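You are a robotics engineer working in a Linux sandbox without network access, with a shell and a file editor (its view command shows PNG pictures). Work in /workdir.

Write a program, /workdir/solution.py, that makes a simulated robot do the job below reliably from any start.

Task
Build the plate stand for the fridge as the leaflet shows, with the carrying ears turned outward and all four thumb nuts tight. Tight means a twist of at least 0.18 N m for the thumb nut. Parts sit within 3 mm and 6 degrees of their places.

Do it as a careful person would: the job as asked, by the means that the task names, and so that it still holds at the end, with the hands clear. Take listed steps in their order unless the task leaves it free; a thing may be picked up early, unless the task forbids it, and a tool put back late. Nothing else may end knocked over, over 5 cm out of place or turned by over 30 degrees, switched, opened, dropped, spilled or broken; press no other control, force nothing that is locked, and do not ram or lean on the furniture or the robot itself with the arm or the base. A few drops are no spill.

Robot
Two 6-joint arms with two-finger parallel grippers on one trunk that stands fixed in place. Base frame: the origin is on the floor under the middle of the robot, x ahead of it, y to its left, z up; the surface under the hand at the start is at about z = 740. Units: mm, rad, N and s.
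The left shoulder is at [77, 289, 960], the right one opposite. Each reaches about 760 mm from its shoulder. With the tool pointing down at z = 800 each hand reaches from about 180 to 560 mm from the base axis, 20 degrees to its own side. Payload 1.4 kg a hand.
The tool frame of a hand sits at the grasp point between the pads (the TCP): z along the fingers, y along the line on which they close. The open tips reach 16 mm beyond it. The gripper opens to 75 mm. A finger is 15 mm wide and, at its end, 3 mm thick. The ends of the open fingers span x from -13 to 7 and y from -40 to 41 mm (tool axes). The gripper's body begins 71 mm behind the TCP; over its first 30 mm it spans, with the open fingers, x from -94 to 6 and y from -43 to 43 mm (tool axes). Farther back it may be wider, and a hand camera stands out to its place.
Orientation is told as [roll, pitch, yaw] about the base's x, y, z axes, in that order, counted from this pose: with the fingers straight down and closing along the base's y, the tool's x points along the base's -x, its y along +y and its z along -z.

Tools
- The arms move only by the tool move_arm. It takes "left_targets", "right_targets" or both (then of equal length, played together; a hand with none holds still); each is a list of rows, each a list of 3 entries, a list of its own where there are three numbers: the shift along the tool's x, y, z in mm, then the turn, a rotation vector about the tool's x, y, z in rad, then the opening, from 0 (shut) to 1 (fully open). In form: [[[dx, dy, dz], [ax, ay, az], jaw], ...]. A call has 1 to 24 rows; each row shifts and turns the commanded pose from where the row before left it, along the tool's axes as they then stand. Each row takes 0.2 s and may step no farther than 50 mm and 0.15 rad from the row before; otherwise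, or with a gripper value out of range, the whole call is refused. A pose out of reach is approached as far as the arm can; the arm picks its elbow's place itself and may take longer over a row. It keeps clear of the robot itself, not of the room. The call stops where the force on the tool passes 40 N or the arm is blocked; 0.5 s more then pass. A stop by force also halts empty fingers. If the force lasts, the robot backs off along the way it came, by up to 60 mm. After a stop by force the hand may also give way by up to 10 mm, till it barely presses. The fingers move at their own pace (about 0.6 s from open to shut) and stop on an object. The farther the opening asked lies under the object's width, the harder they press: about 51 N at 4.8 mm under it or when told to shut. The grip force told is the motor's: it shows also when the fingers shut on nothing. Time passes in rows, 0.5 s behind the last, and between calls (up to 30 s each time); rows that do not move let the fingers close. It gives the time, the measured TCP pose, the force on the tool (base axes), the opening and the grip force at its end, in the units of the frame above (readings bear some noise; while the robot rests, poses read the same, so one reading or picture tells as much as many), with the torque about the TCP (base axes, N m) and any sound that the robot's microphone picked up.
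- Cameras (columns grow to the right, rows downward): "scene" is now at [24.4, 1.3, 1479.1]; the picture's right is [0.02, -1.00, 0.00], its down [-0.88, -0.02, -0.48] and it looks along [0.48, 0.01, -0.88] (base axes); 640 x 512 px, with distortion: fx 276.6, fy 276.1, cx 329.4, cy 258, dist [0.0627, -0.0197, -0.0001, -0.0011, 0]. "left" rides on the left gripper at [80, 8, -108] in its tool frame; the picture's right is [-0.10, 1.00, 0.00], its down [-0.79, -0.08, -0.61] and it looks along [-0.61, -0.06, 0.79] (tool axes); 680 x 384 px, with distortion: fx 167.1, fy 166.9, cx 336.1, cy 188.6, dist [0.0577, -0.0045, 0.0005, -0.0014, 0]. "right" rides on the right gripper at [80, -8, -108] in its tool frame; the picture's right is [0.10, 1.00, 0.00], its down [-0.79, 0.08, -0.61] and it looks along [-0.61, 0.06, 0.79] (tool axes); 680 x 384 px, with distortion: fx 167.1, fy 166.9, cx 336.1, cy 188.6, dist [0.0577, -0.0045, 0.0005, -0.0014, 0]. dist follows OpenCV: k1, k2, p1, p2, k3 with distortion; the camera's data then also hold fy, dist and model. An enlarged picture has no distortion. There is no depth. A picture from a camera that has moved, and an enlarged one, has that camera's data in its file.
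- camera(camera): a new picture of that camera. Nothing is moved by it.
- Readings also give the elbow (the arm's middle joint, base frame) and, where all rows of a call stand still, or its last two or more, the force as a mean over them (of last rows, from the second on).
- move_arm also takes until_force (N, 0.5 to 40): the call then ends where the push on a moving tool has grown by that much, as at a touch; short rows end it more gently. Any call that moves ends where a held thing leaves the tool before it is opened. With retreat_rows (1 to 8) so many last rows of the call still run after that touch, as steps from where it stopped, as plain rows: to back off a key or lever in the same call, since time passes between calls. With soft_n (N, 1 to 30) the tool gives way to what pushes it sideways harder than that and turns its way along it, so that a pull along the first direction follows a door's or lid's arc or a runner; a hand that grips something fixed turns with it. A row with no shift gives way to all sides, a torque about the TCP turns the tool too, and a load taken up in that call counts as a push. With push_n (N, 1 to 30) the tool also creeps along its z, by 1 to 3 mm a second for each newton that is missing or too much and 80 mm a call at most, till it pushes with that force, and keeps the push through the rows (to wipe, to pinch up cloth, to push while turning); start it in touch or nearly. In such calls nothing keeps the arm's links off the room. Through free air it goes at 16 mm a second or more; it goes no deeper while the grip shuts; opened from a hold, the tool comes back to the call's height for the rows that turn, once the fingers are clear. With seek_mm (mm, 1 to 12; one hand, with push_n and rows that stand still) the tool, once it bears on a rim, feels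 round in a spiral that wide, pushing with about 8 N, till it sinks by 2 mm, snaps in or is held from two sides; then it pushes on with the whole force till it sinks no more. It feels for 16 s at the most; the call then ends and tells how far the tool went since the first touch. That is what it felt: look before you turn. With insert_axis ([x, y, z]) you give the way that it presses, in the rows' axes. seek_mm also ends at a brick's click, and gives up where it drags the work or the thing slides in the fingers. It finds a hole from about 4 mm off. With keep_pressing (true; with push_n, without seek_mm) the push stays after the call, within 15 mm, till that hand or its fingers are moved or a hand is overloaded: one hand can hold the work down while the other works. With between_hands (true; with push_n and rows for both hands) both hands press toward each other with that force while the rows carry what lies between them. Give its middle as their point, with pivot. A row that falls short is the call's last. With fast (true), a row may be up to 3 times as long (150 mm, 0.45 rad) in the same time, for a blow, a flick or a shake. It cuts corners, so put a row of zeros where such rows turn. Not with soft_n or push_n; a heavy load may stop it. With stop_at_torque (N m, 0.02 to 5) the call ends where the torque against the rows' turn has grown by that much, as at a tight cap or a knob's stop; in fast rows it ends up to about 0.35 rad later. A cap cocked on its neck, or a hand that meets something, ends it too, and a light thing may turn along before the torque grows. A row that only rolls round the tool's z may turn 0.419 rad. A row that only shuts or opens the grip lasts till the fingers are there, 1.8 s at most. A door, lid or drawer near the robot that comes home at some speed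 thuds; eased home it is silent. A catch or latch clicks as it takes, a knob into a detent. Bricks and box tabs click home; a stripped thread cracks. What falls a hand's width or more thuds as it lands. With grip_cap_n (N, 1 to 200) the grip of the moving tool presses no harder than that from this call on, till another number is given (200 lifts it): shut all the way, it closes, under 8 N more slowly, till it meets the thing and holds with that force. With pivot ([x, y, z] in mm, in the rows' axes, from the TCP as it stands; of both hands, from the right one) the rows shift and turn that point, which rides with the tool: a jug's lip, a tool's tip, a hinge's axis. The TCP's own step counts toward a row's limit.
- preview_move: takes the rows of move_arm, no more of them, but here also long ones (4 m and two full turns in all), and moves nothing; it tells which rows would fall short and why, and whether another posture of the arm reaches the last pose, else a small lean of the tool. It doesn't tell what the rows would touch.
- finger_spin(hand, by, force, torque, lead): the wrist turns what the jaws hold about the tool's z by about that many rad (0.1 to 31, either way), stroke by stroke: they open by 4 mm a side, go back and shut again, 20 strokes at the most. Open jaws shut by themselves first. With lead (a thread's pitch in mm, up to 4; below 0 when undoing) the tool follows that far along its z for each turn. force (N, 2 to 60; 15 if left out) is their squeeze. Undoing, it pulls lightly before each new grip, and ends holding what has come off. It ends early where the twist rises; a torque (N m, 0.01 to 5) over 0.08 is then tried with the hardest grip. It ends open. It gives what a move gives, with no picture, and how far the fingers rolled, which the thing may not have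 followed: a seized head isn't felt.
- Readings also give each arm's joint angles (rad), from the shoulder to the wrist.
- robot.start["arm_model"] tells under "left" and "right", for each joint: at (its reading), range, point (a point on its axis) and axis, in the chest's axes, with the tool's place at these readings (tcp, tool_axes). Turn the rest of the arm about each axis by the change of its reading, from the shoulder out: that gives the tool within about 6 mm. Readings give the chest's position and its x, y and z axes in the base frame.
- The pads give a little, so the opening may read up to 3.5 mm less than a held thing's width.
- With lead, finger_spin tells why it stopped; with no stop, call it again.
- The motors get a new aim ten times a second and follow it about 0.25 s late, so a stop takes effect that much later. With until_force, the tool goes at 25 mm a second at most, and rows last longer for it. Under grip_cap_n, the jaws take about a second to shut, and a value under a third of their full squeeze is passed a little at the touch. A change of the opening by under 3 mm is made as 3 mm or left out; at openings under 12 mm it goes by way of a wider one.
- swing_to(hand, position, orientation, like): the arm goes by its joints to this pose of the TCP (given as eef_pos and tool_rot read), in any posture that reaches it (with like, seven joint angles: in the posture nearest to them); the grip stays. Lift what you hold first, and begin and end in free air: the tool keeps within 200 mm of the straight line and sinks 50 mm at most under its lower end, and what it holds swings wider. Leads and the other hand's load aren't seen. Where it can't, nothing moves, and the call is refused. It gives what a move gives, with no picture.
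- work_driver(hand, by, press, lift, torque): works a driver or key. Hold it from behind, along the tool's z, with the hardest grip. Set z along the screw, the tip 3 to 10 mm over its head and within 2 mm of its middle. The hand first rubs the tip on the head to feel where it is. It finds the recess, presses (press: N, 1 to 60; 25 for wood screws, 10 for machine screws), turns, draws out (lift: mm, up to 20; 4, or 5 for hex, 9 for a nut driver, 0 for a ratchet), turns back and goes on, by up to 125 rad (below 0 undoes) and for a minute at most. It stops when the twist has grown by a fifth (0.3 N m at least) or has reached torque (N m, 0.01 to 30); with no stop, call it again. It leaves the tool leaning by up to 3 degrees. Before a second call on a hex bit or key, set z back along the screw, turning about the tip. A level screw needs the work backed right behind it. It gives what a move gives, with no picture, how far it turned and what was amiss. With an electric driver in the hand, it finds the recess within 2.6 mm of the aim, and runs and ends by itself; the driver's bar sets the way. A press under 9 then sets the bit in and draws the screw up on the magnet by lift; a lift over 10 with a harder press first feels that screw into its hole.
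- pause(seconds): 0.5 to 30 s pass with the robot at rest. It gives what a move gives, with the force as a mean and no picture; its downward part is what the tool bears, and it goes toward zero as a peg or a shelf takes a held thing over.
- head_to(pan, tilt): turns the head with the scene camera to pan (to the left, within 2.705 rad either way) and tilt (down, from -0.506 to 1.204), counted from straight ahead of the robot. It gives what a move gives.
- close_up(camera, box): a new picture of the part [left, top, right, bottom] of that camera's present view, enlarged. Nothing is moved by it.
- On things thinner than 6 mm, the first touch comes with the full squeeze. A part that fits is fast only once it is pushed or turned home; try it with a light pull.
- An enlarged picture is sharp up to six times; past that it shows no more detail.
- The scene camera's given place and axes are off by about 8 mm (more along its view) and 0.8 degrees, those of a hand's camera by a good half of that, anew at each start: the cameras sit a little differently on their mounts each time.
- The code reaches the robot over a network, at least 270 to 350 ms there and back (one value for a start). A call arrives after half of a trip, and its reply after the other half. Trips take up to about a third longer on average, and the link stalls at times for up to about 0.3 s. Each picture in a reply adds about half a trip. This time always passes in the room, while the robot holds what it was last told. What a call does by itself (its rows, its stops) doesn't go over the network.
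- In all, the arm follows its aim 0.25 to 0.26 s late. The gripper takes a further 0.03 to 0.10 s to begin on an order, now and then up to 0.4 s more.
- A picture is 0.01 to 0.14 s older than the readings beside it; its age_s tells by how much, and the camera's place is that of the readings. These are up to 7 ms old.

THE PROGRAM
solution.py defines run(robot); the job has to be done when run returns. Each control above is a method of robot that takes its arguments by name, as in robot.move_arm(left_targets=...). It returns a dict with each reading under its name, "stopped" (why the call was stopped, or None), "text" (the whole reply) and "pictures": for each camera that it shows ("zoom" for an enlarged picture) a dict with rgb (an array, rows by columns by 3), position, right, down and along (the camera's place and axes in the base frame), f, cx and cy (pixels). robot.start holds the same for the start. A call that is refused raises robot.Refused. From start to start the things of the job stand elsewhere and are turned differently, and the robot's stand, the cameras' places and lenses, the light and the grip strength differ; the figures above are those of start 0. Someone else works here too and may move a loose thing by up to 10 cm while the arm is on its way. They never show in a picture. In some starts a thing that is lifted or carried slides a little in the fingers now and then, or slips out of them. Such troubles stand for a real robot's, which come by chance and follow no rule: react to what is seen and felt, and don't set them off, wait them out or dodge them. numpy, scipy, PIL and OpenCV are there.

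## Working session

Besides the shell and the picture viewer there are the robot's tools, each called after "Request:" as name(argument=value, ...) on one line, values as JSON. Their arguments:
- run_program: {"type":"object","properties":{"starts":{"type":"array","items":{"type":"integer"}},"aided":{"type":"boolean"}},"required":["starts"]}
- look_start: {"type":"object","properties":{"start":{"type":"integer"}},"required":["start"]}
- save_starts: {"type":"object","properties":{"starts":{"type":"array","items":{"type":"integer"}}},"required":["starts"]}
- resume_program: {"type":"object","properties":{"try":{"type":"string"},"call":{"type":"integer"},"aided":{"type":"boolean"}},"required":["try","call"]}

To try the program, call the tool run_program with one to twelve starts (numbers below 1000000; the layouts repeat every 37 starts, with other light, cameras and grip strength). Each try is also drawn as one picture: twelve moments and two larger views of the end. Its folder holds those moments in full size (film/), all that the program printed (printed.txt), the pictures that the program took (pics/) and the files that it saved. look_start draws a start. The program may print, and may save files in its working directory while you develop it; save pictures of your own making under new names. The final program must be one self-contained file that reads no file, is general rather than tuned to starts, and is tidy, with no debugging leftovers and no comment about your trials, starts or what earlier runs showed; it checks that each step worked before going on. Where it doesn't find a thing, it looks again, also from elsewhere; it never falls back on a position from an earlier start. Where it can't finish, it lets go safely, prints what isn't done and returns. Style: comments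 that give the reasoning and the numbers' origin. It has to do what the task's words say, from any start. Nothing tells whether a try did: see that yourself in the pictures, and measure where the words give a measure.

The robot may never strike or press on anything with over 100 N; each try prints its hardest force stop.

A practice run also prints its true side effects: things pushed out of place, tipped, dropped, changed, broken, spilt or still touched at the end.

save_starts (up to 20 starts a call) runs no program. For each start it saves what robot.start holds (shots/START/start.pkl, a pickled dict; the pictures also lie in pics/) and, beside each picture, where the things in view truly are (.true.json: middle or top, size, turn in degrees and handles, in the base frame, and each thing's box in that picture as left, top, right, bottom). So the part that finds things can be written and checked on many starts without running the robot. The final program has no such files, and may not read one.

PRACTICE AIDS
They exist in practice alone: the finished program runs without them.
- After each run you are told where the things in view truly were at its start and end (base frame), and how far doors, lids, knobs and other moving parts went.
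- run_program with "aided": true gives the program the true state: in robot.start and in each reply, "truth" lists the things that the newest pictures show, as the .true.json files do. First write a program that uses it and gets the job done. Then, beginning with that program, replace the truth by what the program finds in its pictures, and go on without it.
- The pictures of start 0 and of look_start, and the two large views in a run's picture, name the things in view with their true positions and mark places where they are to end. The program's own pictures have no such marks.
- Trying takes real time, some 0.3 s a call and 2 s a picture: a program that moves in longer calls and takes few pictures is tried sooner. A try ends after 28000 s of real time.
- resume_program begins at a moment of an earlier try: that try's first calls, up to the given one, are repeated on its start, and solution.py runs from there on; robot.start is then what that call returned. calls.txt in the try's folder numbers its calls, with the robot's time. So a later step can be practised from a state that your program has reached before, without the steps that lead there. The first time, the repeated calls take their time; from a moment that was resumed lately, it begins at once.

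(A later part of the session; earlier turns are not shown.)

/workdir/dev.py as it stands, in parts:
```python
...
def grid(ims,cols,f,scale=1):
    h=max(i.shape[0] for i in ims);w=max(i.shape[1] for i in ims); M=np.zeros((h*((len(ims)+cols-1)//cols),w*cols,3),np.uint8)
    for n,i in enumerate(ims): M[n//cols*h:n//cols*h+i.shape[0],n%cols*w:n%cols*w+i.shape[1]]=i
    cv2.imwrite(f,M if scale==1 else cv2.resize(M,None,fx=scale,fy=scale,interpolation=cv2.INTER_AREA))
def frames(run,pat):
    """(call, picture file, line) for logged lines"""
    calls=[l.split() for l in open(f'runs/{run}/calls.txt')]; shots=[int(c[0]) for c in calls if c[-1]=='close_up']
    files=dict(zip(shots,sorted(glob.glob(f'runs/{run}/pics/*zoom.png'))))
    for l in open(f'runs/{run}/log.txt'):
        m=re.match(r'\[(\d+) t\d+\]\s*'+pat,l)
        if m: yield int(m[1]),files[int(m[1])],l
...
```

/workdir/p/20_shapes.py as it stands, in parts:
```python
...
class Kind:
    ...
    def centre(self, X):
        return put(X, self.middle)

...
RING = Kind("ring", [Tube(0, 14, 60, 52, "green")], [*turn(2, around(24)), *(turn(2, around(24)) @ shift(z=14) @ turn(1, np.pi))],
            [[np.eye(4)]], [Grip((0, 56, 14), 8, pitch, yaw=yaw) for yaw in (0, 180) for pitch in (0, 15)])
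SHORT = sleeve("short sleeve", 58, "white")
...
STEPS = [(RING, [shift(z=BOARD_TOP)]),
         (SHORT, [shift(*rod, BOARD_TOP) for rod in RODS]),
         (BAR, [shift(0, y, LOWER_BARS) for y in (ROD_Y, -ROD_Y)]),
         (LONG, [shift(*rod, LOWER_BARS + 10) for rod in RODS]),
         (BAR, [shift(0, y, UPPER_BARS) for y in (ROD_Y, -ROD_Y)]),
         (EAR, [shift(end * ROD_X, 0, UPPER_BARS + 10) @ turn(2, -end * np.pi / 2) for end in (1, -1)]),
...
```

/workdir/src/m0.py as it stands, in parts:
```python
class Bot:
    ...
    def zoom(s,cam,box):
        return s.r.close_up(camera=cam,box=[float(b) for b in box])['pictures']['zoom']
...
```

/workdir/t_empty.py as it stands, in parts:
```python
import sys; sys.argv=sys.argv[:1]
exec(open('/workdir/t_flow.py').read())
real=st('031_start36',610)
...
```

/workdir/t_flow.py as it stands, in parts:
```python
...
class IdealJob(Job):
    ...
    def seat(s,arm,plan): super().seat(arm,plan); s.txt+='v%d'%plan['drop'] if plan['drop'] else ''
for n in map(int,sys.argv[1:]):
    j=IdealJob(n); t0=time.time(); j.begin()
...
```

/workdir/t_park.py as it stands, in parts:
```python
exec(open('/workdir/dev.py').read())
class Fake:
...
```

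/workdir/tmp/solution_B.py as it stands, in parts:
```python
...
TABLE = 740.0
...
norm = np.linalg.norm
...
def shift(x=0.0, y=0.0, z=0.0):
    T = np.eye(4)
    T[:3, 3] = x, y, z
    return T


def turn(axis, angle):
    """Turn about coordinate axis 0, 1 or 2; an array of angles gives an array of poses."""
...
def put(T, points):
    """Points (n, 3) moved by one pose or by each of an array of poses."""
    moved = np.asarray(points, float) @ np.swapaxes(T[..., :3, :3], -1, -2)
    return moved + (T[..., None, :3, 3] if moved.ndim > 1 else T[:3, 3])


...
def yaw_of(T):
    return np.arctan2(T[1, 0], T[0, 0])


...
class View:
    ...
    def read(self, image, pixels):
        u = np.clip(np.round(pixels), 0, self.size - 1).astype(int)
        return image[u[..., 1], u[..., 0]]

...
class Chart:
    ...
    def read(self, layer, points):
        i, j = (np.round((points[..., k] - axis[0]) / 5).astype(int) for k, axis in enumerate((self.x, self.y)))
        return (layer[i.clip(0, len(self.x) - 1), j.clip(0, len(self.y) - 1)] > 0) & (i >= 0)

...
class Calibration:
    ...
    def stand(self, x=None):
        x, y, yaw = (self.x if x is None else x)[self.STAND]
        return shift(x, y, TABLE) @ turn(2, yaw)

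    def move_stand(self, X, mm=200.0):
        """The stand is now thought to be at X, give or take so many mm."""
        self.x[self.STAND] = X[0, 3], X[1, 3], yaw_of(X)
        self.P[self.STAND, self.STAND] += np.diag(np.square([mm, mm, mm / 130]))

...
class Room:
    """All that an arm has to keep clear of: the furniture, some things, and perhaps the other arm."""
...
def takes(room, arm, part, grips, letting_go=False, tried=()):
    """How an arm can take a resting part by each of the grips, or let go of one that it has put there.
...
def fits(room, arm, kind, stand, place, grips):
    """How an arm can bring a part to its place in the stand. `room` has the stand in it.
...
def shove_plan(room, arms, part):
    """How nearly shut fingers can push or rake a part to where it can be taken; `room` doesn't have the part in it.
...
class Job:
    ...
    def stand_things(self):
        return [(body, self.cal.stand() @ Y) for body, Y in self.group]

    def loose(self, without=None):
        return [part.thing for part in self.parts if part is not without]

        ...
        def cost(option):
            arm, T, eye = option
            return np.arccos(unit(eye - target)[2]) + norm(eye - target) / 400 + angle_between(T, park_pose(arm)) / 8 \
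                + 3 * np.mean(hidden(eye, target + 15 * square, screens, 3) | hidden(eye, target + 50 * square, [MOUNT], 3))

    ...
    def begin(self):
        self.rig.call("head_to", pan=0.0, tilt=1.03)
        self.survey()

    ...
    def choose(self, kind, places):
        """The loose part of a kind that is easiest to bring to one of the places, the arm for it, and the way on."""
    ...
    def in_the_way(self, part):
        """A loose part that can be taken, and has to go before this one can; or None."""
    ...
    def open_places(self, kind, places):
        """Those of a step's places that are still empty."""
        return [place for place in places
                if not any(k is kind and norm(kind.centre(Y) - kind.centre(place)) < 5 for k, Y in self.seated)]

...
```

```bash
cd /workdir && for d in runs/035_start*; do echo $d $(stat -c %y $d/pics/000_scene.png | cut -c12-19) $(stat -c %y $d/film.png | cut -c12-19) $(stat -c %y $d/calls.txt | cut -c12-19); done; sed -n 400,640p p/70_planning.py
```

```text
runs/035_start112 00:00:00 00:00:00 00:00:00
runs/035_start114 00:00:00 00:00:00 00:00:00
runs/035_start115 00:00:00 00:00:00 00:00:00
runs/035_start116 00:00:00 00:00:00 00:00:00
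runs/035_start118 00:00:00 00:00:00 00:00:00
runs/035_start119 00:00:00 00:00:00 00:00:00
runs/035_start120 00:00:00 00:00:00 00:00:00
runs/035_start121 00:00:00 00:00:00 00:00:00
runs/035_start123 00:00:00 00:00:00 00:00:00
runs/035_start124 00:00:00 00:00:00 00:00:00
runs/035_start125 00:00:00 00:00:00 00:00:00
runs/035_start147 00:00:00 00:00:00 00:00:00
        out.append(Part(kind, X[appeal.argmax()]))
        away = norm(put(X, kind.holes) - put(out[-1].X, kind.holes), axis=-1).max(-1)
        appeal = np.where(away < 50, -np.inf, appeal - 30 * ramp(away, 200, 50))
    return out


class Onward:
    """What it costs to bring a part from a hand to any of its open places, for each arm and grip."""

    STOP = 3.0  # for putting it down and taking it anew
    HAND_OVER = 9.0  # for passing it to the other hand in the air
    EASY = 4.0  # a way that costs less than this is taken without looking further

    def __init__(self, room, arms, kind, stand, places):
        self.room, self.arms, self.kind, self.stops = room, arms, kind, None
        self.cost = {arm: np.min([fits(room, arm, kind, stand, place, kind.grips).cost for place in places], axis=0)
                     for arm in arms}

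    def allow_stops(self, more):
        """Lets it be put down on the way, twice at most, or handed over; `stops` gets the places with the cost from there."""
        if self.stops is None:
            places = more + spots(self.room, self.kind, 10)
            down, up = ([{arm: takes(self.room, arm, place, self.kind.grips, letting_go).cost for arm in self.arms}
                         for place in places] for letting_go in (True, False))
            for _ in range(2):
                rest = [self.STOP + min((take[arm] + self.cost[arm]).min() for arm in self.arms) for take in up]
                self.cost = {arm: np.min([cost, *(d[arm] + r for d, r in zip(down, rest))], axis=0)
                             for arm, cost in self.cost.items()}
            self.stops = [(place, r) for place, r in zip(places, rest) if np.isfinite(r)]
            self.in_one_hand = self.cost
            self.cost = {arm: np.minimum(self.cost[arm], self.HAND_OVER + self.cost[arm.rig.other(arm)].min())
                         for arm in self.arms}

    def add_stops(self, holder, grip):
        """Looks among many more spots for a few on which a hand can put the part down as it holds it."""
        places = (place for place in spots(self.room, self.kind, 80)
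                  if np.isfinite(takes(self.room, holder, place, [grip], True).cost[0]))
        for place in itertools.islice(places, 4):
            rest = min((takes(self.room, arm, place, self.kind.grips).cost + self.in_one_hand[arm]).min() for arm in self.arms)
            self.stops.append((place, self.STOP + rest))


def meeting(chart, things, giver, onward):
    """Where in the air one hand can pass its part to the other, for which each grip costs `onward`.

    Tells the part's pose there, the taking grip, and the taker's pose in the part's frame.
    """
    taker, kind = giver.rig.other(giver), giver.part.kind
    turns = np.tile(np.eye(4), (1500, 1, 1))
    turns[:, :3, :3] = Rotation.random(len(turns), random_state=0).as_matrix()
    X = np.concatenate([shift(x, y, z) @ turns @ shift(*-kind.middle)
                        for x in (330, 430) for y in (-70, 0, 70) for z in (1010, 1090)])

    def reach(arm, T):
        return np.minimum(arm.slack(arm.solve(T)), arm.slack(arm.solve(T @ shift(z=-BACK))))

    ease = reach(giver, X @ giver.hold)
    X, ease, options = X[ease > 0.12], ease[ease > 0.12], []
    for g in onward.argsort()[:24]:
        grip = kind.grips[g]
        for hold in kind.same @ grip.pose:
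            # Each hand has to be clear of the other, with the open one anywhere on its way in or out.
            gap = min(hand_gap(put(inv(a) @ b @ shift(z=-back), hand_points(wide + 10, True)), narrow).min()
                      for back in (0, 12, 30)
                      for a, b, narrow, wide in ((giver.hold, hold, giver.grip.width, grip.width),
                                                 (hold, giver.hold, grip.width, giver.grip.width)))
            if gap > 4 and np.isfinite(onward[g]):
                both = np.minimum(ease, reach(taker, X @ hold))
                options += [(onward[g] + grip.cost + 3 * ramp(gap, 12, 4) + 4 * ramp(both[k], 0.5, 0), X[k], grip, hold)
                            for k in np.argsort(-both)[:8] if both[k] > 0.12]
    for _, pose, grip, hold in sorted(options, key=lambda option: option[0])[:200]:
        qa, qb = (arm.solve(pose @ h @ np.array([np.eye(4), shift(z=-BACK)])) for arm, h in ((giver, giver.hold), (taker, hold)))
        room = Room(chart, things)
        if min(room.clearance(giver, qa, FULL, giver.load).min(), room.clearance(taker, qb, FULL).min()) > MARGIN + 5 \
                and Room(chart, [], giver, qa[0]).clearance(taker, qb, grip.width + 10).min() > 2:
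            return pose, grip, hold
    raise Trouble(f"the {kind.name} can't be passed from hand to hand")


def can_take(room, arms, part):
    return any(np.isfinite(takes(room, arm, part, part.kind.grips).cost).any() for arm in arms)


def shove_aims(room, arms, part):
    """Level pushes after which a part could be taken, the most promising first: where, which way, how far, and its pose then."""
    chart, kind, core, aims = room.chart, part.kind, balls(*part.thing), []
    # One that only leans on something will come to lie flat.
    flat = upright(part.X) if tilt_of(part.X) < 0.9 else part.X
    ways = turn(2, around(18))[:, :3, 0]
    pushes = list(itertools.product(ways, (35, 70, 110), [np.zeros(3)]))
    if kind is BAR:
        # A finger would slide along it, unless it pushes nearly across it, or on its end.
        ends = np.outer((1, -1), flat[:3, 0])
        pushes = [*itertools.product(ways[abs(ways @ ends[0]) < 0.45], (35, 70, 110), [np.zeros(3), *100 * ends]),
                  *itertools.product(ends, (70, 110, 150, 190), [np.zeros(3)])]
    for way, length, lever in pushes:
        moves = np.array([shift(*s * way) for s in np.linspace(10, length, 8)])
        if lever.any():
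            # Pushed near one end, a bar swings about a point halfway to the other.
            pivot = part.centre - 0.65 * lever
            moves = shift(*pivot) @ turn(2, np.arctan(np.cross(lever / 100, moves[:, :3, 3])[:, 2] / 165)) @ shift(*-pivot)
        swept = put_balls(moves, core)
        # It may slide or roll on for some way, and has to stay on the table.
        ahead = put(moves[-1], [part.centre, part.centre + lever]) + 25 * way
        if room.ball_gap(swept, floor=False).min() > 3 and chart.on_table(ahead).all():
            floor = chart.height(swept[-1]).max()
            X = kind.resting(moves[-1] @ flat, put(moves[-1], part.centre), floor)
            cost = min(takes(room, arm, Part(kind, X), kind.grips).cost.min() for arm in arms)
            cost += length / 25 + max(0, floor - kind.bottom(part.X)) + 30 * chart.read(chart.clutter, swept).mean()
            aims.append((cost, part.centre + lever, way, length, X))
    return [aim[1:] for aim in sorted(aims, key=lambda aim: aim[0]) if np.isfinite(aim[0])]


def shove_plan(room, arms, part):
    """How nearly shut fingers can push or rake a part to where it can be taken; `room` doesn't have the part in it.

    Tells the arm, its tool's poses from before to after, and the part's pose then; None if there is no way.
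    """
    core = balls(*part.thing)
    circle = np.column_stack([np.cos(around(12)), np.sin(around(12)), np.zeros(12)])
    leans = [np.eye(4)] + [twist(np.r_[0, 0, 0, lean * axis]) for lean in (0.25, 0.45, 0.55, 0.65, 0.8, 0.95) for axis in circle]
    attitudes = np.array([lean @ yaw @ DOWN for lean in leans for yaw in turn(2, around(12))])
    for (point, way, length, X), back in itertools.product(shove_aims(room, arms, part)[:25], (16, 8, 28)):
        behind = point - np.arange(part.kind.size + 4)[:, None] * way
        rim = behind[(norm((behind[:, None] - core[:, :3])[..., :2], axis=2) < core[:, 3] + 2).any(1)][-1]
        tips = rim + np.linspace(-back, length - 4, 6)[:, None] * way
        tips[:, 2] = room.chart.height(tips[:, None] + 9 * circle).max(1) + 4
        T, best = np.array([shift(*tip) @ attitudes @ shift(z=-TIP) for tip in tips]), (np.inf, None)
        # On their way down, the fingers may already nudge it on a little.
        at_start = Room(room.chart, [*room.things, (part.kind.body, shift(*12 * way) @ part.X)])
        for arm in arms:
            free = T[:, room.clearance(arm, arm.solve(T).reshape(-1, 6), SHOVE_GAP, dig=9).reshape(len(T), -1).min(0) > 2]
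            if free.size:
                start, before = at_start.access(arm, free[0], SHOVE_GAP, 0)
                end, after = room.access(arm, free[-1], SHOVE_GAP, 0)
                # A finger's broad side pushes best, and an upright one doesn't ride up on the part.
                cost = start + end + room.reluctance(free[0]) - 2 * abs(free[0, :, :3, 1] @ way) + 3 * free[0, :, 2, 2]
                k = cost.argmin()
                if cost[k] < best[0]:
                    best = cost[k], (arm, [before[k], *free[:, k], after[k]], X)
        if best[1]:
            return best[1]
    return None


def viewpoints(room, arm, target, distance):
    """Free postures from which a hand's camera has the target 17 degrees off the fingers' way,
    which is clear of them, and the tool's poses in these."""
    eye = arm.rig.cal.mounts[arm.side][:3, 3] + distance * np.array([-np.sin(0.3), 0, np.cos(0.3)])
    T = shift(*target) @ np.array([turn(2, yaw) @ turn(1, -pitch) @ turn(2, roll) @ DOWN @ shift(*-eye)
                                   for yaw in around(18) for pitch in (0, 0.3, 0.6, 0.9) for roll in (0, 0.8, -0.8)])
    q = arm.solve(T)
    free = (arm.slack(q) > 0.15) & (T[:, 0, 3] > 205) & (room.clearance(arm, q, FULL) > MARGIN + 10)
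    return q[free], T[free]


def overreach(arms, X):
    """For stands at X: how far the worst rod's end lies beyond where a hand can turn a nut, fingers straight down."""
    rods, radii, beyond = put(X, [(*rod, 0) for rod in RODS]), np.arange(320.0, 420.0), []
    for arm in arms:
        shoulder = np.array([60, 300 * arm.sign, 0])
        T = np.array([shift(*shoulder) @ shift(r, 0, TABLE + ROD_TOP + 5) for r in radii]) @ NUT.grips[0].held
        beyond.append(norm((rods - shoulder)[..., :2], axis=-1) - radii[arm.slack(arm.solve(T)) > 0.05].max(initial=320))
    return np.min(beyond, axis=0).max(-1)


def stand_goals(chart, parts, arms, here):
    """Better places for the stand, on the bare table: the best first, each with the parts in its way."""
    X = np.array([shift(x, y, TABLE) @ turn(2, yaw_of(here) + yaw) for x in range(280, 440, 10)
                  for y in range(-140, 150, 10) for yaw in np.radians(np.arange(-100, 101, 10))])
    rim = np.array([(x, y, 0) for x in np.linspace(-135, 135, 10) for y in np.linspace(-75, 75, 6)])
    X = X[(on_level_ground(chart, put(X, rim)) == 0) & (overreach(arms, X) < overreach(arms, here) - 15)]
    gaps = np.full((len(X), len(parts) + 1), 99.0)
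    for k, part in enumerate(parts):
        core = balls(*part.thing)
        gaps[:, k] = (norm(np.maximum(abs(put(inv(X), core[:, :3])[..., :2]) - (135, 75), 0), axis=-1) - core[:, 3]).min(1)
    far, near = overreach(arms, X), put(X, [(*rod, 0) for rod in RODS])[..., 0].min(1)
    cost = (np.maximum(far + 40, 0) / 40) ** 2 + 10 * (far > 0) + (np.maximum(260 - near, 0) / 20) ** 2 \
        + (ramp(gaps, 60, 8) ** 2 + 4 * (gaps < 8)).sum(1)
    while np.isfinite(cost).any():
        best = cost.argmin()
        yield X[best], [part for part, gap in zip(parts, gaps[best]) if gap < 8]
        cost[norm(put(X, rim[[0, -1]]) - put(X[best], rim[[0, -1]]), axis=-1).max(-1) < 35] = np.inf


def carried(here, goal, lift, shares):
    """The stand's poses, lifted, on the way to the goal."""
    yaw = yaw_of(inv(here) @ goal)
    return np.array([shift(*(s * (goal - here)[:3, 3] + lift * UP)) @ here @ turn(2, s * yaw) for s in shares])


def carry_plan(chart, loose, group, arms, here, goal):
    """How both hands, on two rods that lie diagonally, carry the stand `group` to the goal: the lift,
    and for each arm its tool's poses in the stand's frame (holding, before, after). None if they can't."""
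    room, core = Room(chart, loose), np.vstack([balls(body, Y) for body, Y in group])
    filled = max(put(Y, body[0].corners)[:, 2].max() for body, Y in group)
    grips = [(turn(2, yaw) @ Grip((0, 0, z), 8, pitch).pose, (pitch / 60) ** 2 + z / 100) for yaw in around(24)
             for z in (ROD_TOP - 45, ROD_TOP - 9) if z > filled + 6 for pitch in (0, 20, 35, 50, 65)]
    # Low over the table, else over the flat parts, else over the standing sleeves.
    lift = next((h for h in (18, 45, 100)
                 if room.ball_gap(put_balls(carried(here, goal, h, np.linspace(0, 1, 19)), core)).min() > 12), None)
    if lift is None or not grips:
        return None
    way = np.array([here, *carried(here, goal, lift, np.linspace(0, 1, 7)), goal])
    rooms = [Room(chart, loose + [(body, X @ Y) for body, Y in group]) for X in (here, goal)]

    def best_holds(arm, rod):
        G, cost = shift(*rod) @ np.array([G for G, _ in grips]), np.array([c for _, c in grips])
        q = arm.solve(way[:, None] @ G)
        reach = arm.slack(q).min(0)
        cost = cost + 3 * ramp(reach, 0.3, 0) ** 2
        keep = [k for k in cost.argsort() if reach[k] > 0.08][:40]
        G, cost, q = G[keep], cost[keep], q[:, keep]
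        cost[room.clearance(arm, q.reshape(-1, 6), 8).reshape(q.shape[:2]).min(0) < MARGIN] = np.inf
        (start, before), (end, after) = (r.access(arm, X @ G, 8) for r, X in zip(rooms, (here, goal)))
        cost += 0.3 * (start + end)
        keep = np.isfinite(cost)
        poses = np.stack([G, inv(here) @ before, inv(goal) @ after], 1)
        return cost[keep], np.concatenate([q, arm.solve(np.array([before, after]))])[:, keep], poses[keep]

    best = np.inf, None
    for rod, opposite in zip(RODS, RODS[::-1]):
        (cost_a, qa, poses_a), (cost_b, qb, poses_b) = best_holds(arms[0], rod), best_holds(arms[1], opposite)
        if len(cost_a) and len(cost_b):
            # All along the way, and while either hand comes or goes with the other one holding on.
            last = len(way) - 1
            pairs = [(k, k) for k in range(len(way))] + [(0, -2), (-2, 0), (last, -1), (-1, last)]
            gap = np.min([arms_gap(arms, (qa[i, :, None], qb[j, None])) for i, j in pairs], axis=0)
            cost = np.where(gap > 25, cost_a[:, None] + cost_b + 2 * ramp(gap, 70, 25), np.inf)
            i, j = np.unravel_index(cost.argmin(), cost.shape)
            if cost[i, j] < best[0]:
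                best = cost[i, j], (lift, dict(zip(arms, (poses_a[i], poses_b[j]))))
    return best[1]
```

```bash
cd /workdir && export OMP_NUM_THREADS=1 && cat > t_125.py <<'EOF'
exec(open('/workdir/t_flow.py').read().split("for n in map")[0])
j=IdealJob(14); j.begin()
print([(p.kind.name,p.centre.round().tolist()) for p in j.parts if p.kind is SHORT]); print(j.cal.stand()[:3,3],np.degrees(yaw_of(j.cal.stand())))
B=shift(313,-38,TABLE)@turn(2,np.radians(-95)); j.cal.move_stand(B)
part=min((p for p in j.parts if p.kind is SHORT),key=lambda p:norm(p.centre-(442,-187,748)))
j.parts=[p for p in j.parts if p is part or p.kind not in (SHORT,RING)]
j.seated=[(RING,STEPS[0][1][0])]
for Y in STEPS[1][1]:
    c=put(B@Y,(0,0,0))
    if norm(c[:2]-(258,-153))>20: j.seated.append((SHORT,Y))
places=j.open_places(SHORT,STEPS[1][1]); print(len(places), part.X.round(2))
room=j.room(without=part)
for a in j.arms:
    print(a.side,'take',takes(room,a,part,SHORT.grips).cost.round(1))
    print('nostand',takes(Room(j.chart,j.loose(part)),a,part,SHORT.grips).cost.round(1))
    print('bare',takes(Room(j.chart,j.stand_things()),a,part,SHORT.grips).cost.round(1))
    print('fit',fits(room,a,SHORT,B,places[0],SHORT.grips).cost.round(1))
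t=time.time(); print(j.choose(SHORT,places),time.time()-t); print(j.in_the_way(part), shove_plan(room,j.arms,part) is not None, time.time()-t)
EOF
python t_125.py; grep -n "def sleeve" -A22 p/20_shapes.py
```

```text
[('short sleeve', [578.0, -269.0, 769.0]), ('short sleeve', [437.0, -330.0, 777.0]), ('short sleeve', [652.0, -374.0, 769.0]), ('short sleeve', [438.0, -176.0, 750.0])]
[406.41 -49.86 740.  ] 23.62962791857345
1 [[   0.     -1.      0.02  437.19]
 [  -0.08    0.02    1.   -204.65]
 [  -1.     -0.     -0.08  752.26]
 [   0.      0.      0.      1.  ]]
left take [inf inf inf inf inf inf inf inf inf inf inf inf inf inf inf inf inf inf inf inf inf inf inf inf 1.5 inf]
nostand [inf inf inf inf inf inf inf inf inf inf inf inf inf inf inf inf inf inf inf inf inf inf inf inf 1.5 6.9]
bare [inf inf inf inf inf inf inf inf inf inf inf inf inf inf inf inf inf inf inf inf inf inf inf inf 1.5 inf]
fit [0.8 inf inf inf 2.4 1.8 0.8 0.3 2.  inf 1.1 4.9 inf inf 3.8 3.  1.6 0.4 2.8 inf 0.5 0.  0.5 inf inf inf]
right take [inf inf inf inf inf inf inf 3.3 2.8 4.  inf inf inf inf inf inf inf 3.  3.3 4.5 inf 4.9 3.5 3.5 3.8 2.5]
nostand [inf inf inf inf inf inf inf 3.3 2.8 4.  inf inf inf inf inf inf inf 3.  3.3 4.5 inf 4.9 3.5 3.5 3.5 2.5]
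bare [inf inf inf inf inf inf inf 1.8 2.8 4.  inf inf inf inf inf inf inf 2.3 3.3 4.5 2.5 2.8 3.1 0.9 1.5 2.4]
fit [0.2 2.9 4.3 3.7 2.4 1.8 0.8 0.  1.  inf 0.5 3.3 inf inf 3.8 3.  1.6 0.4 1.7 inf 0.5 0.  0.3 inf inf inf]
(<__main__.Part object at 0x7f5d08c40050>, <__main__.Arm object at 0x7f5d08fb6ad0>, <__main__.Onward object at 0x7f5d08cd16a0>) 3.2072105407714844
None True 13.410888195037842
207:def sleeve(name, length, colour):
208-    over = shift(z=length) @ turn(1, np.pi)
209-    grips = [Grip((0, 0, z), 18, pitch, cost=cost) for z, cost in ((length - 15, 0), (length / 2, 0.5))
210-             for pitch in (-25, -12, 0, 15, 28, 40, 50, 60, 75, 90)]
211-    # Far off, the fingers have to point outward. If it stands, its very top keeps the camera off the table.
212-    grips += [Grip((0, 0, length - 7), 18, pitch, cost=1) for pitch in (55, 60, 65)]
213-    grips += [Grip((0, 0, length - 12), 18, pitch, final=False) for pitch in (-42, -55, -70)]
214-    return Kind(name, [Tube(0, length, 9, 4.5, colour, chamfer=1.2)], [*turn(2, around(24)), *(turn(2, around(24)) @ over)],
215-                [[np.eye(4)], tipped(1, 90, 24)[:12]], grips)
216-
217-
218-ROD_X, ROD_Y, ROD_TOP, BOARD_TOP, BOSS_TOP = 120.0, 45.0, 192.0, 18.0, 23.0
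219-SHOULDER = 177.0  # below its thread, a rod is a little thicker
220-RODS = [(x * ROD_X, y * ROD_Y) for x in (1, -1) for y in (1, -1)]
221-HOLE = 4.8  # radius of the holes in bars and ears
222-
223-# Board and boss have rounded edges, which show 2 mm lower than their tops.
224-STAND = Kind("base", [Box((-134.7, -74.6, 4.2), (134.7, 74.6, BOARD_TOP - 2), "pine"),
225-                      Tube(BOARD_TOP - 2, BOSS_TOP - 1.8, 50.8, 0, "grey", rims=(1,))]
226-             + [Tube(*size, at=rod, rims=rims) for rod in RODS
227-                for size, rims in (((BOARD_TOP, ROD_TOP - 1, 3.9), ()), ((ROD_TOP - 1, ROD_TOP, 3.1), (1,)))],
228-             turn(2, around(2)), [tipped(0, 0, 72)[:36]], [])
229-RING = Kind("ring", [Tube(0, 14, 60, 52, "green")], [*turn(2, around(24)), *(turn(2, around(24)) @ shift(z=14) @ turn(1, np.pi))],
```

```bash
cd /workdir && export OMP_NUM_THREADS=1 && cat > t_125b.py <<'EOF'
exec(open('/workdir/dev.py').read())
run='035_start125'
calls=[l.split() for l in open(f'runs/{run}/calls.txt')]; shots=[int(c[0]) for c in calls if c[-1]=='close_up']
files=dict(zip(shots,sorted(glob.glob(f'runs/{run}/pics/*zoom.png'))))
if __name__=='__main__':
    ims=[cv2.putText(cv2.imread(files[c]),str(c),(5,25),0,0.9,(0,255,255),2) for c in map(int,sys.argv[1:])]
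    grid(ims,3,'o.png',0.9)
EOF
python t_125b.py 207 208 210 212 215 219 222 228 234; sed -n 1,282p p/40_survey.py | sed -n 20,245p
```

```text
        return self.kind.centre(self.X)

    @property
    def thing(self):
        return self.kind.body, self.X

    def is_near(self, other):
        return self.kind is other.kind and norm(self.centre - other.centre) < 17


def morph(layer, operation, rows, columns):
    return cv2.morphologyEx(layer, operation, np.ones((rows, columns)))


def blobs(layer, rows, columns, least):
    """The groups of more than `least` cells, largest first, where gaps of so many cells don't part a group."""
    _, labels, stats, _ = cv2.connectedComponentsWithStats(morph(layer, cv2.MORPH_CLOSE, rows, columns))
    return [cv2.findNonZero(layer * (labels == k)) for k in 1 + np.argsort(-stats[1:, 4]) if stats[k, 4] > least]


def best_rectangle(score):
    """The corners of the rectangle of cells, at any angle and within 60 cells of the score's peak, in which it sums highest."""
    peak, options = cv2.minMaxLoc(cv2.GaussianBlur(score, (0, 0), 12))[3], []
    for angle in range(-45, 45):
        M = cv2.getRotationMatrix2D(peak, angle, 1)
        M[:, 2] += 60 - np.array(peak)
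        window, spans = cv2.warpAffine(score, M, (120, 120)), [(50, 70), (50, 70)]
        for axis in (0, 1, 0, 1):
            sums = np.r_[0, window.take(range(*spans[1 - axis]), 1 - axis).sum(1 - axis).cumsum()]
            spans[axis] = sums[:60].argmin(), 61 + sums[61:].argmax()
        (top, bottom), (left, right) = spans
        corners = np.array([(left, top, 1), (right - 1, top, 1), (right - 1, bottom - 1, 1), (left, bottom - 1, 1)])
        options.append((np.ptp(sums[[left, right]]), corners @ cv2.invertAffineTransform(M).T))
    return np.int32(max(options, key=lambda option: option[0])[1].round())


class Chart:
    """The table from above in 5 mm cells: its extent, the mats on it, and where the leaflet stands."""

    def __init__(self, view, things):
        self.x, self.y = np.arange(150, 900, 5.0), np.arange(-800, 850, 5.0)
        grid = np.dstack(np.meshgrid(self.x, self.y, indexing="ij"))
        bare = np.uint8(~np.any([view.silhouette(body, X) for body, X in things], axis=0))

        def layer(image, height):
            u = view.pixels(np.insert(grid, 2, height, axis=2))
            return np.uint8(view.read(image, u) * view.inside(u) > 0.5)

        wood = morph(layer(view.colours["wood"], TABLE), cv2.MORPH_OPEN, 3, 3)
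        # The table is 1.2 m wide; what else is orange stands beside it.
        deep = wood.sum(0) > 25
        middle = self.y[np.convolve(deep, np.ones(240), "same").argmax()]
        self.sides = self.y[deep & (abs(self.y - middle) < 630)][[0, -1]]
        across = (self.y >= self.sides[0]) & (self.y <= self.sides[1])
        self.table = np.uint8(np.outer((self.x >= self.x[wood.sum(1) > 40][0]) & (self.x < 800), across))
        # Unless its near edge shows beside the mounting plate, it goes on out of the picture and under the plate.
        shown = layer(np.ones_like(view.colours["wood"]), TABLE) * (across & (abs(self.y) > 530))
        off_table = (self.x < 280) & (shown.sum(1) > 8) & ((shown & wood).sum(1) < 0.2 * shown.sum(1))
        self.edge = 5 + self.x[off_table].max(initial=105)
        inner = morph(self.table, cv2.MORPH_ERODE, 1, 9)
        # The leaflet is the one large white thing; the near edge of its outline is where it stands.
        white = layer(view.colours["white"] * bare, TABLE) & inner & (self.x > 500)[:, None]
        self.leaflet = None
        for cells in blobs(morph(white, cv2.MORPH_OPEN, 2, 7), 5, 15, 400)[:1]:
            card = cv2.fillConvexPoly(np.zeros_like(white), cv2.convexHull(cells), 1)
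            near = np.where(card.any(0), self.x[card.argmax(0)], np.inf)
            foot = np.flatnonzero(near < np.median(near[np.isfinite(near)]) + 45)
            line = cv2.fitLine(np.float32(np.column_stack([self.y[foot], near[foot]])), cv2.DIST_FAIR, 3, 0.01, 0.01)[:, 0]
            self.leaflet = np.array([(line[3] + (y - line[2]) * line[1] / line[0], y) for y in self.y[foot[[0, -1]]]])
            self.table &= 1 - morph(card, cv2.MORPH_DILATE, 3, 7)
        # The mats are the large blue-grey rectangles; parts on them cut them into strips.
        grey, wood = (layer(view.colours[colour] * bare, TABLE + MAT) for colour in ("grey", "wood"))
        grey = morph(grey & self.table & inner & (self.x > self.edge + 10)[:, None], cv2.MORPH_OPEN, 2, 7)
        # Wood between two strips may be a bar, so it counts little against a mat.
        score = np.float32(grey - 0.02 - wood * (1 - 0.75 * morph(grey, cv2.MORPH_CLOSE, 19, 7)))
        self.mats = np.zeros_like(grey)
        for _ in range(2):
            mat = cv2.fillConvexPoly(np.zeros_like(grey), best_rectangle(score), 1)
            self.mats |= mat * ((mat & grey).sum() > 500)
            score[mat > 0] = -1
        # Edges on the mats that are none of the things are rails and pegs.
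        edges = np.float32(morph(bare, cv2.MORPH_ERODE, 9, 9) & (norm(np.dstack(view.slopes), axis=2) > 3 * view.noise))
        self.clutter = layer(2.5 * cv2.GaussianBlur(edges, (0, 0), 2), TABLE + 2 * MAT) & morph(self.mats, cv2.MORPH_ERODE, 5, 5)

    def read(self, layer, points):
        i, j = (np.round((points[..., k] - axis[0]) / 5).astype(int) for k, axis in enumerate((self.x, self.y)))
        return (layer[i.clip(0, len(self.x) - 1), j.clip(0, len(self.y) - 1)] > 0) & (i >= 0)

    def on_table(self, points):
        return self.read(self.table, np.maximum(points, (260, -np.inf, 0))) & (points[..., 0] > self.edge + 10)

    def height(self, points):
        return TABLE + MAT * self.read(self.mats, points)


def floor_under(chart, kind, X, stand):
    """The height on which a part's lowest point probably lies."""
    x, y, _ = put(inv(stand), kind.centre(X))
    if abs(x) < 135 and abs(y) < 75:
        return TABLE + (BOSS_TOP if np.hypot(x, y) < 50 else BOARD_TOP)
    core = balls(kind.body, X)
    on_mat = chart.read(chart.mats, core[core[:, 2] - core[:, 3] < kind.bottom(X) + 5]).mean()
    # Bars and ears are laid out on rails, though an ear may have slipped off them.
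    return TABLE + ramp(on_mat, 0.1, 0.6) * MAT * {BAR: 2, EAR: 1.6}.get(kind, 1)


def seed_map(view, colour, scale):
    """High where a part of that colour may be."""
    if colour != "steel":
        return view.colours[colour].copy()
    # A steel nut differs little from the mat, but it has edges that run every way.
    gx, gy = ((g / view.noise).clip(-5, 5) for g in view.slopes)
    xx, xy, yy = (cv2.GaussianBlur((a * b).sum(2), (0, 0), 8 * scale) for a, b in ((gx, gx), (gx, gy), (gy, gy)))
    weaker = (xx + yy) / 2 - np.hypot((xx - yy) / 2, xy)
    # Its dark bore is filled in first, and then the thin seams along other things' edges are taken out.
    steel = morph(view.colours["steel"], cv2.MORPH_CLOSE, int(8 * scale), int(8 * scale))
    steel = morph(steel, cv2.MORPH_OPEN, int(10 * scale), int(10 * scale))
    return ramp(np.sqrt(weaker.clip(0)), 1.0, 2.2) * cv2.GaussianBlur(steel, (0, 0), 5 * scale)


def merit(view, kind, fit):
    """How surely a fit is a real part (0 to 1)."""
    # From close by the outline says nearly all; and in the hand's shadow, white takes on the table's colour.
    pixel = view.scale(fit.X[:3, 3])
    close = ramp(pixel, 1.8, 3)
    # An outline that is mostly hidden fits anywhere.
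    share = fit.count / max(1, len(view.outline([(kind.body, fit.X)])[0]))
    good = fit.good * max(0.8 * close, ramp(fit.colour, 0.4, 0.8)) * ramp(share, 0.1, 0.6)
    if kind is NUT and good:
        # Gloss on the table and light from pine on the mat look like steel too, but they go on beyond the outline.
        round_it = view.silhouette(kind.body, fit.X, int(7 * pixel)) & ~view.silhouette(kind.body, fit.X, int(3 * pixel))
        alone = ramp(view.colours["steel"][round_it].mean(), 0.55, 0.2)
        good = min(1.0, 1.15 * good) * max(alone, close * ramp(fit.good, 0.65, 0.85))
    return float(good)


# The order of the search, the usual ways to lie first: the colour that gives a part away, over
# what radius it is averaged (mm), its least peak, and the kinds with the group of rests that may show so.
SEEDS = (("green", 4, 0.5, ((RING, 0), (BAR, 0), (EAR, 0), (EAR, 1), (BAR, 1), (EAR, 2))),
         ("black", 5, 0.6, ((LONG, 0), (LONG, 1))),
         ("white", 4, 0.5, ((SHORT, 0), (SHORT, 1))),
         ("pine", 7, 0.3, ((BAR, 2), (BAR, 3))),
         ("steel", 2, 0.3, ((NUT, 0), (NUT, 1))))
SURE, SEEN, LIKELY, DOUBTFUL = 0.72, 0.62, 0.5, 0.38  # shares of an outline that lie on edges


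def search(view, chart, stand, known, wanted):
    """The loose parts in a view, other than the things already known; `wanted` counts them by kind."""
    ground = view.ground(np.dstack(np.meshgrid(*map(np.arange, view.size))), TABLE)
    open_ = chart.on_table(ground)
    near, by_plate = open_ & (ground[..., 0] < 300), np.zeros_like(open_)
    open_[near] = ~view.hidden(ground[near], [MOUNT], 2)
    # The plate's black rim can pass for a long sleeve, where the camera is off by up to 2 degrees.
    by_plate[near] = view.hidden(ground[near], [MOUNT], 3 + 0.035 * norm(view.camera[:3, 3] - (PLATE.hi[0], 0, PLATE.hi[2])))
    scale = view.scale(view.ground(view.size / 2, TABLE))
    margin, known, found = 1 + int(2 * scale), list(known), []
    # A part that has slipped may lie on the board, so of the stand only boss and rods are left out.
    for body, X in known:
        open_ &= ~view.silhouette(body[1:] if body is STAND.body else body, X, margin)
    board = view.silhouette(STAND.body[:1], stand, margin)

    def lacking(kind):
        return sum(p.kind is kind and p.good > SURE for p in found) < wanted.get(kind, 0)

    for colour, radius, least, kinds in SEEDS:
        rest = seed_map(view, colour, scale) * (open_ & ~{"pine": board, "black": by_plate}.get(colour, np.False_))
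        for _ in range(16):
            _, height, _, seed = cv2.minMaxLoc(cv2.GaussianBlur(rest, (0, 0), radius * scale))
            if height < least or not any(lacking(kind) for kind, _ in kinds):
                break
            best = None
            for kind, which in kinds:
                if lacking(kind) and (best is None or best.good < SURE):
                    guesses = [kind.resting(R, np.zeros(2), TABLE + (BOARD_TOP if board[seed[::-1]] else 6))
                               for R in kind.rests[which]]
                    guesses = [shift(*view.ground(seed, kind.centre(X)[2])[:2]) @ X for X in guesses]
                    fit = view.match(kind, guesses, 55 if colour == "green" and kind is BAR else kind.size,
                                     lying(kind, kind.size / 16, 2.5), [MOUNT, *known], seed=seed)
                    good = merit(view, kind, fit)
                    # A disc seen aslant also fits at the mirrored tilt, so a rarer way to lie has to fit clearly better.
                    needed = DOUBTFUL if best is None else \
                        best.good + 0.12 * (best.kind is kind and (kind.round or tilt_of(fit.X) > 1.2))
                    if view.silhouette(kind.body, fit.X, margin)[seed[::-1]] and good > needed:
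                        best = Part(kind, fit.X, good)
            if best and not any(best.is_near(part) and best.good < part.good + 0.1 for part in found):
                # One view can't tell near from high: slide it along the ray onto what it lies on.
                lift = floor_under(chart, best.kind, best.X, stand) - best.kind.bottom(best.X)
                best.X = shift(*(view.ground(view.pixels(best.centre), best.centre[2] + lift) - best.centre)) @ best.X
                best.X = view.fit([(best.kind.body, np.eye(4))], best.X, lying(best.kind, 2, 4),
                                  others=view.overlapping([MOUNT, *known], best.centre, best.kind.size), widths=(3, 2, 2)).X
                found = [part for part in found if not best.is_near(part)] + [best]
                if best.good > LIKELY:
                    covered = view.silhouette(*best.thing, margin)
                    open_ &= ~covered
                    rest[covered] = 0
                    known.append(best.thing)
            cv2.circle(rest, seed, int(max(16, 4 * radius) * scale), 0, -1)
    found.sort(key=lambda p: -p.good)
    return [p for kind, count in wanted.items() for p in [p for p in found if p.kind is kind][:count]]


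def find_again(view, part, others, thorough):
    """A part close to where it was seen, and how surely. If thorough, it may also lie in another way."""
    kind, options = part.kind, [[part.X]]
    if thorough:
        options += [[kind.resting(R, part.centre, kind.bottom(part.X)) for R in rests] for rests in kind.rests]
    best = part.X, 0.0
    for guesses in options:
        fit = view.match(kind, guesses, 16, lying(kind, 5, 4), others)
        good = merit(view, kind, fit)
        # A flat part's outline is much the same either way up, so to be turned over it has to fit clearly better.
        turned = kind is BAR and fit.X[:3, 2] @ part.X[:3, 2] < 0.7 or kind is EAR and tilt_of(fit.X) > 1.2 + tilt_of(best[0])
        if good > best[1] + 0.15 * turned:
            best = fit.X, good
        if best[1] > 0.8:
            break
    return best


def find_held(view, kind, tool, hold):
    """A part in the fingers. The pads leave it free to slide along them and to swivel about the closing line."""
    X, pads = tool @ inv(hold), tool @ shift(z=TIP - 7)
    sigma, scale = np.array([4, 0.7, 3, 0.015, 0.06, 0.015]), view.scale(pads[:3, 3])
    starts = [X]
    for pitch in (0, 0.07, -0.07, 0.2, -0.2):
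        start = pads @ turn(1, pitch) @ inv(pads) @ X
```

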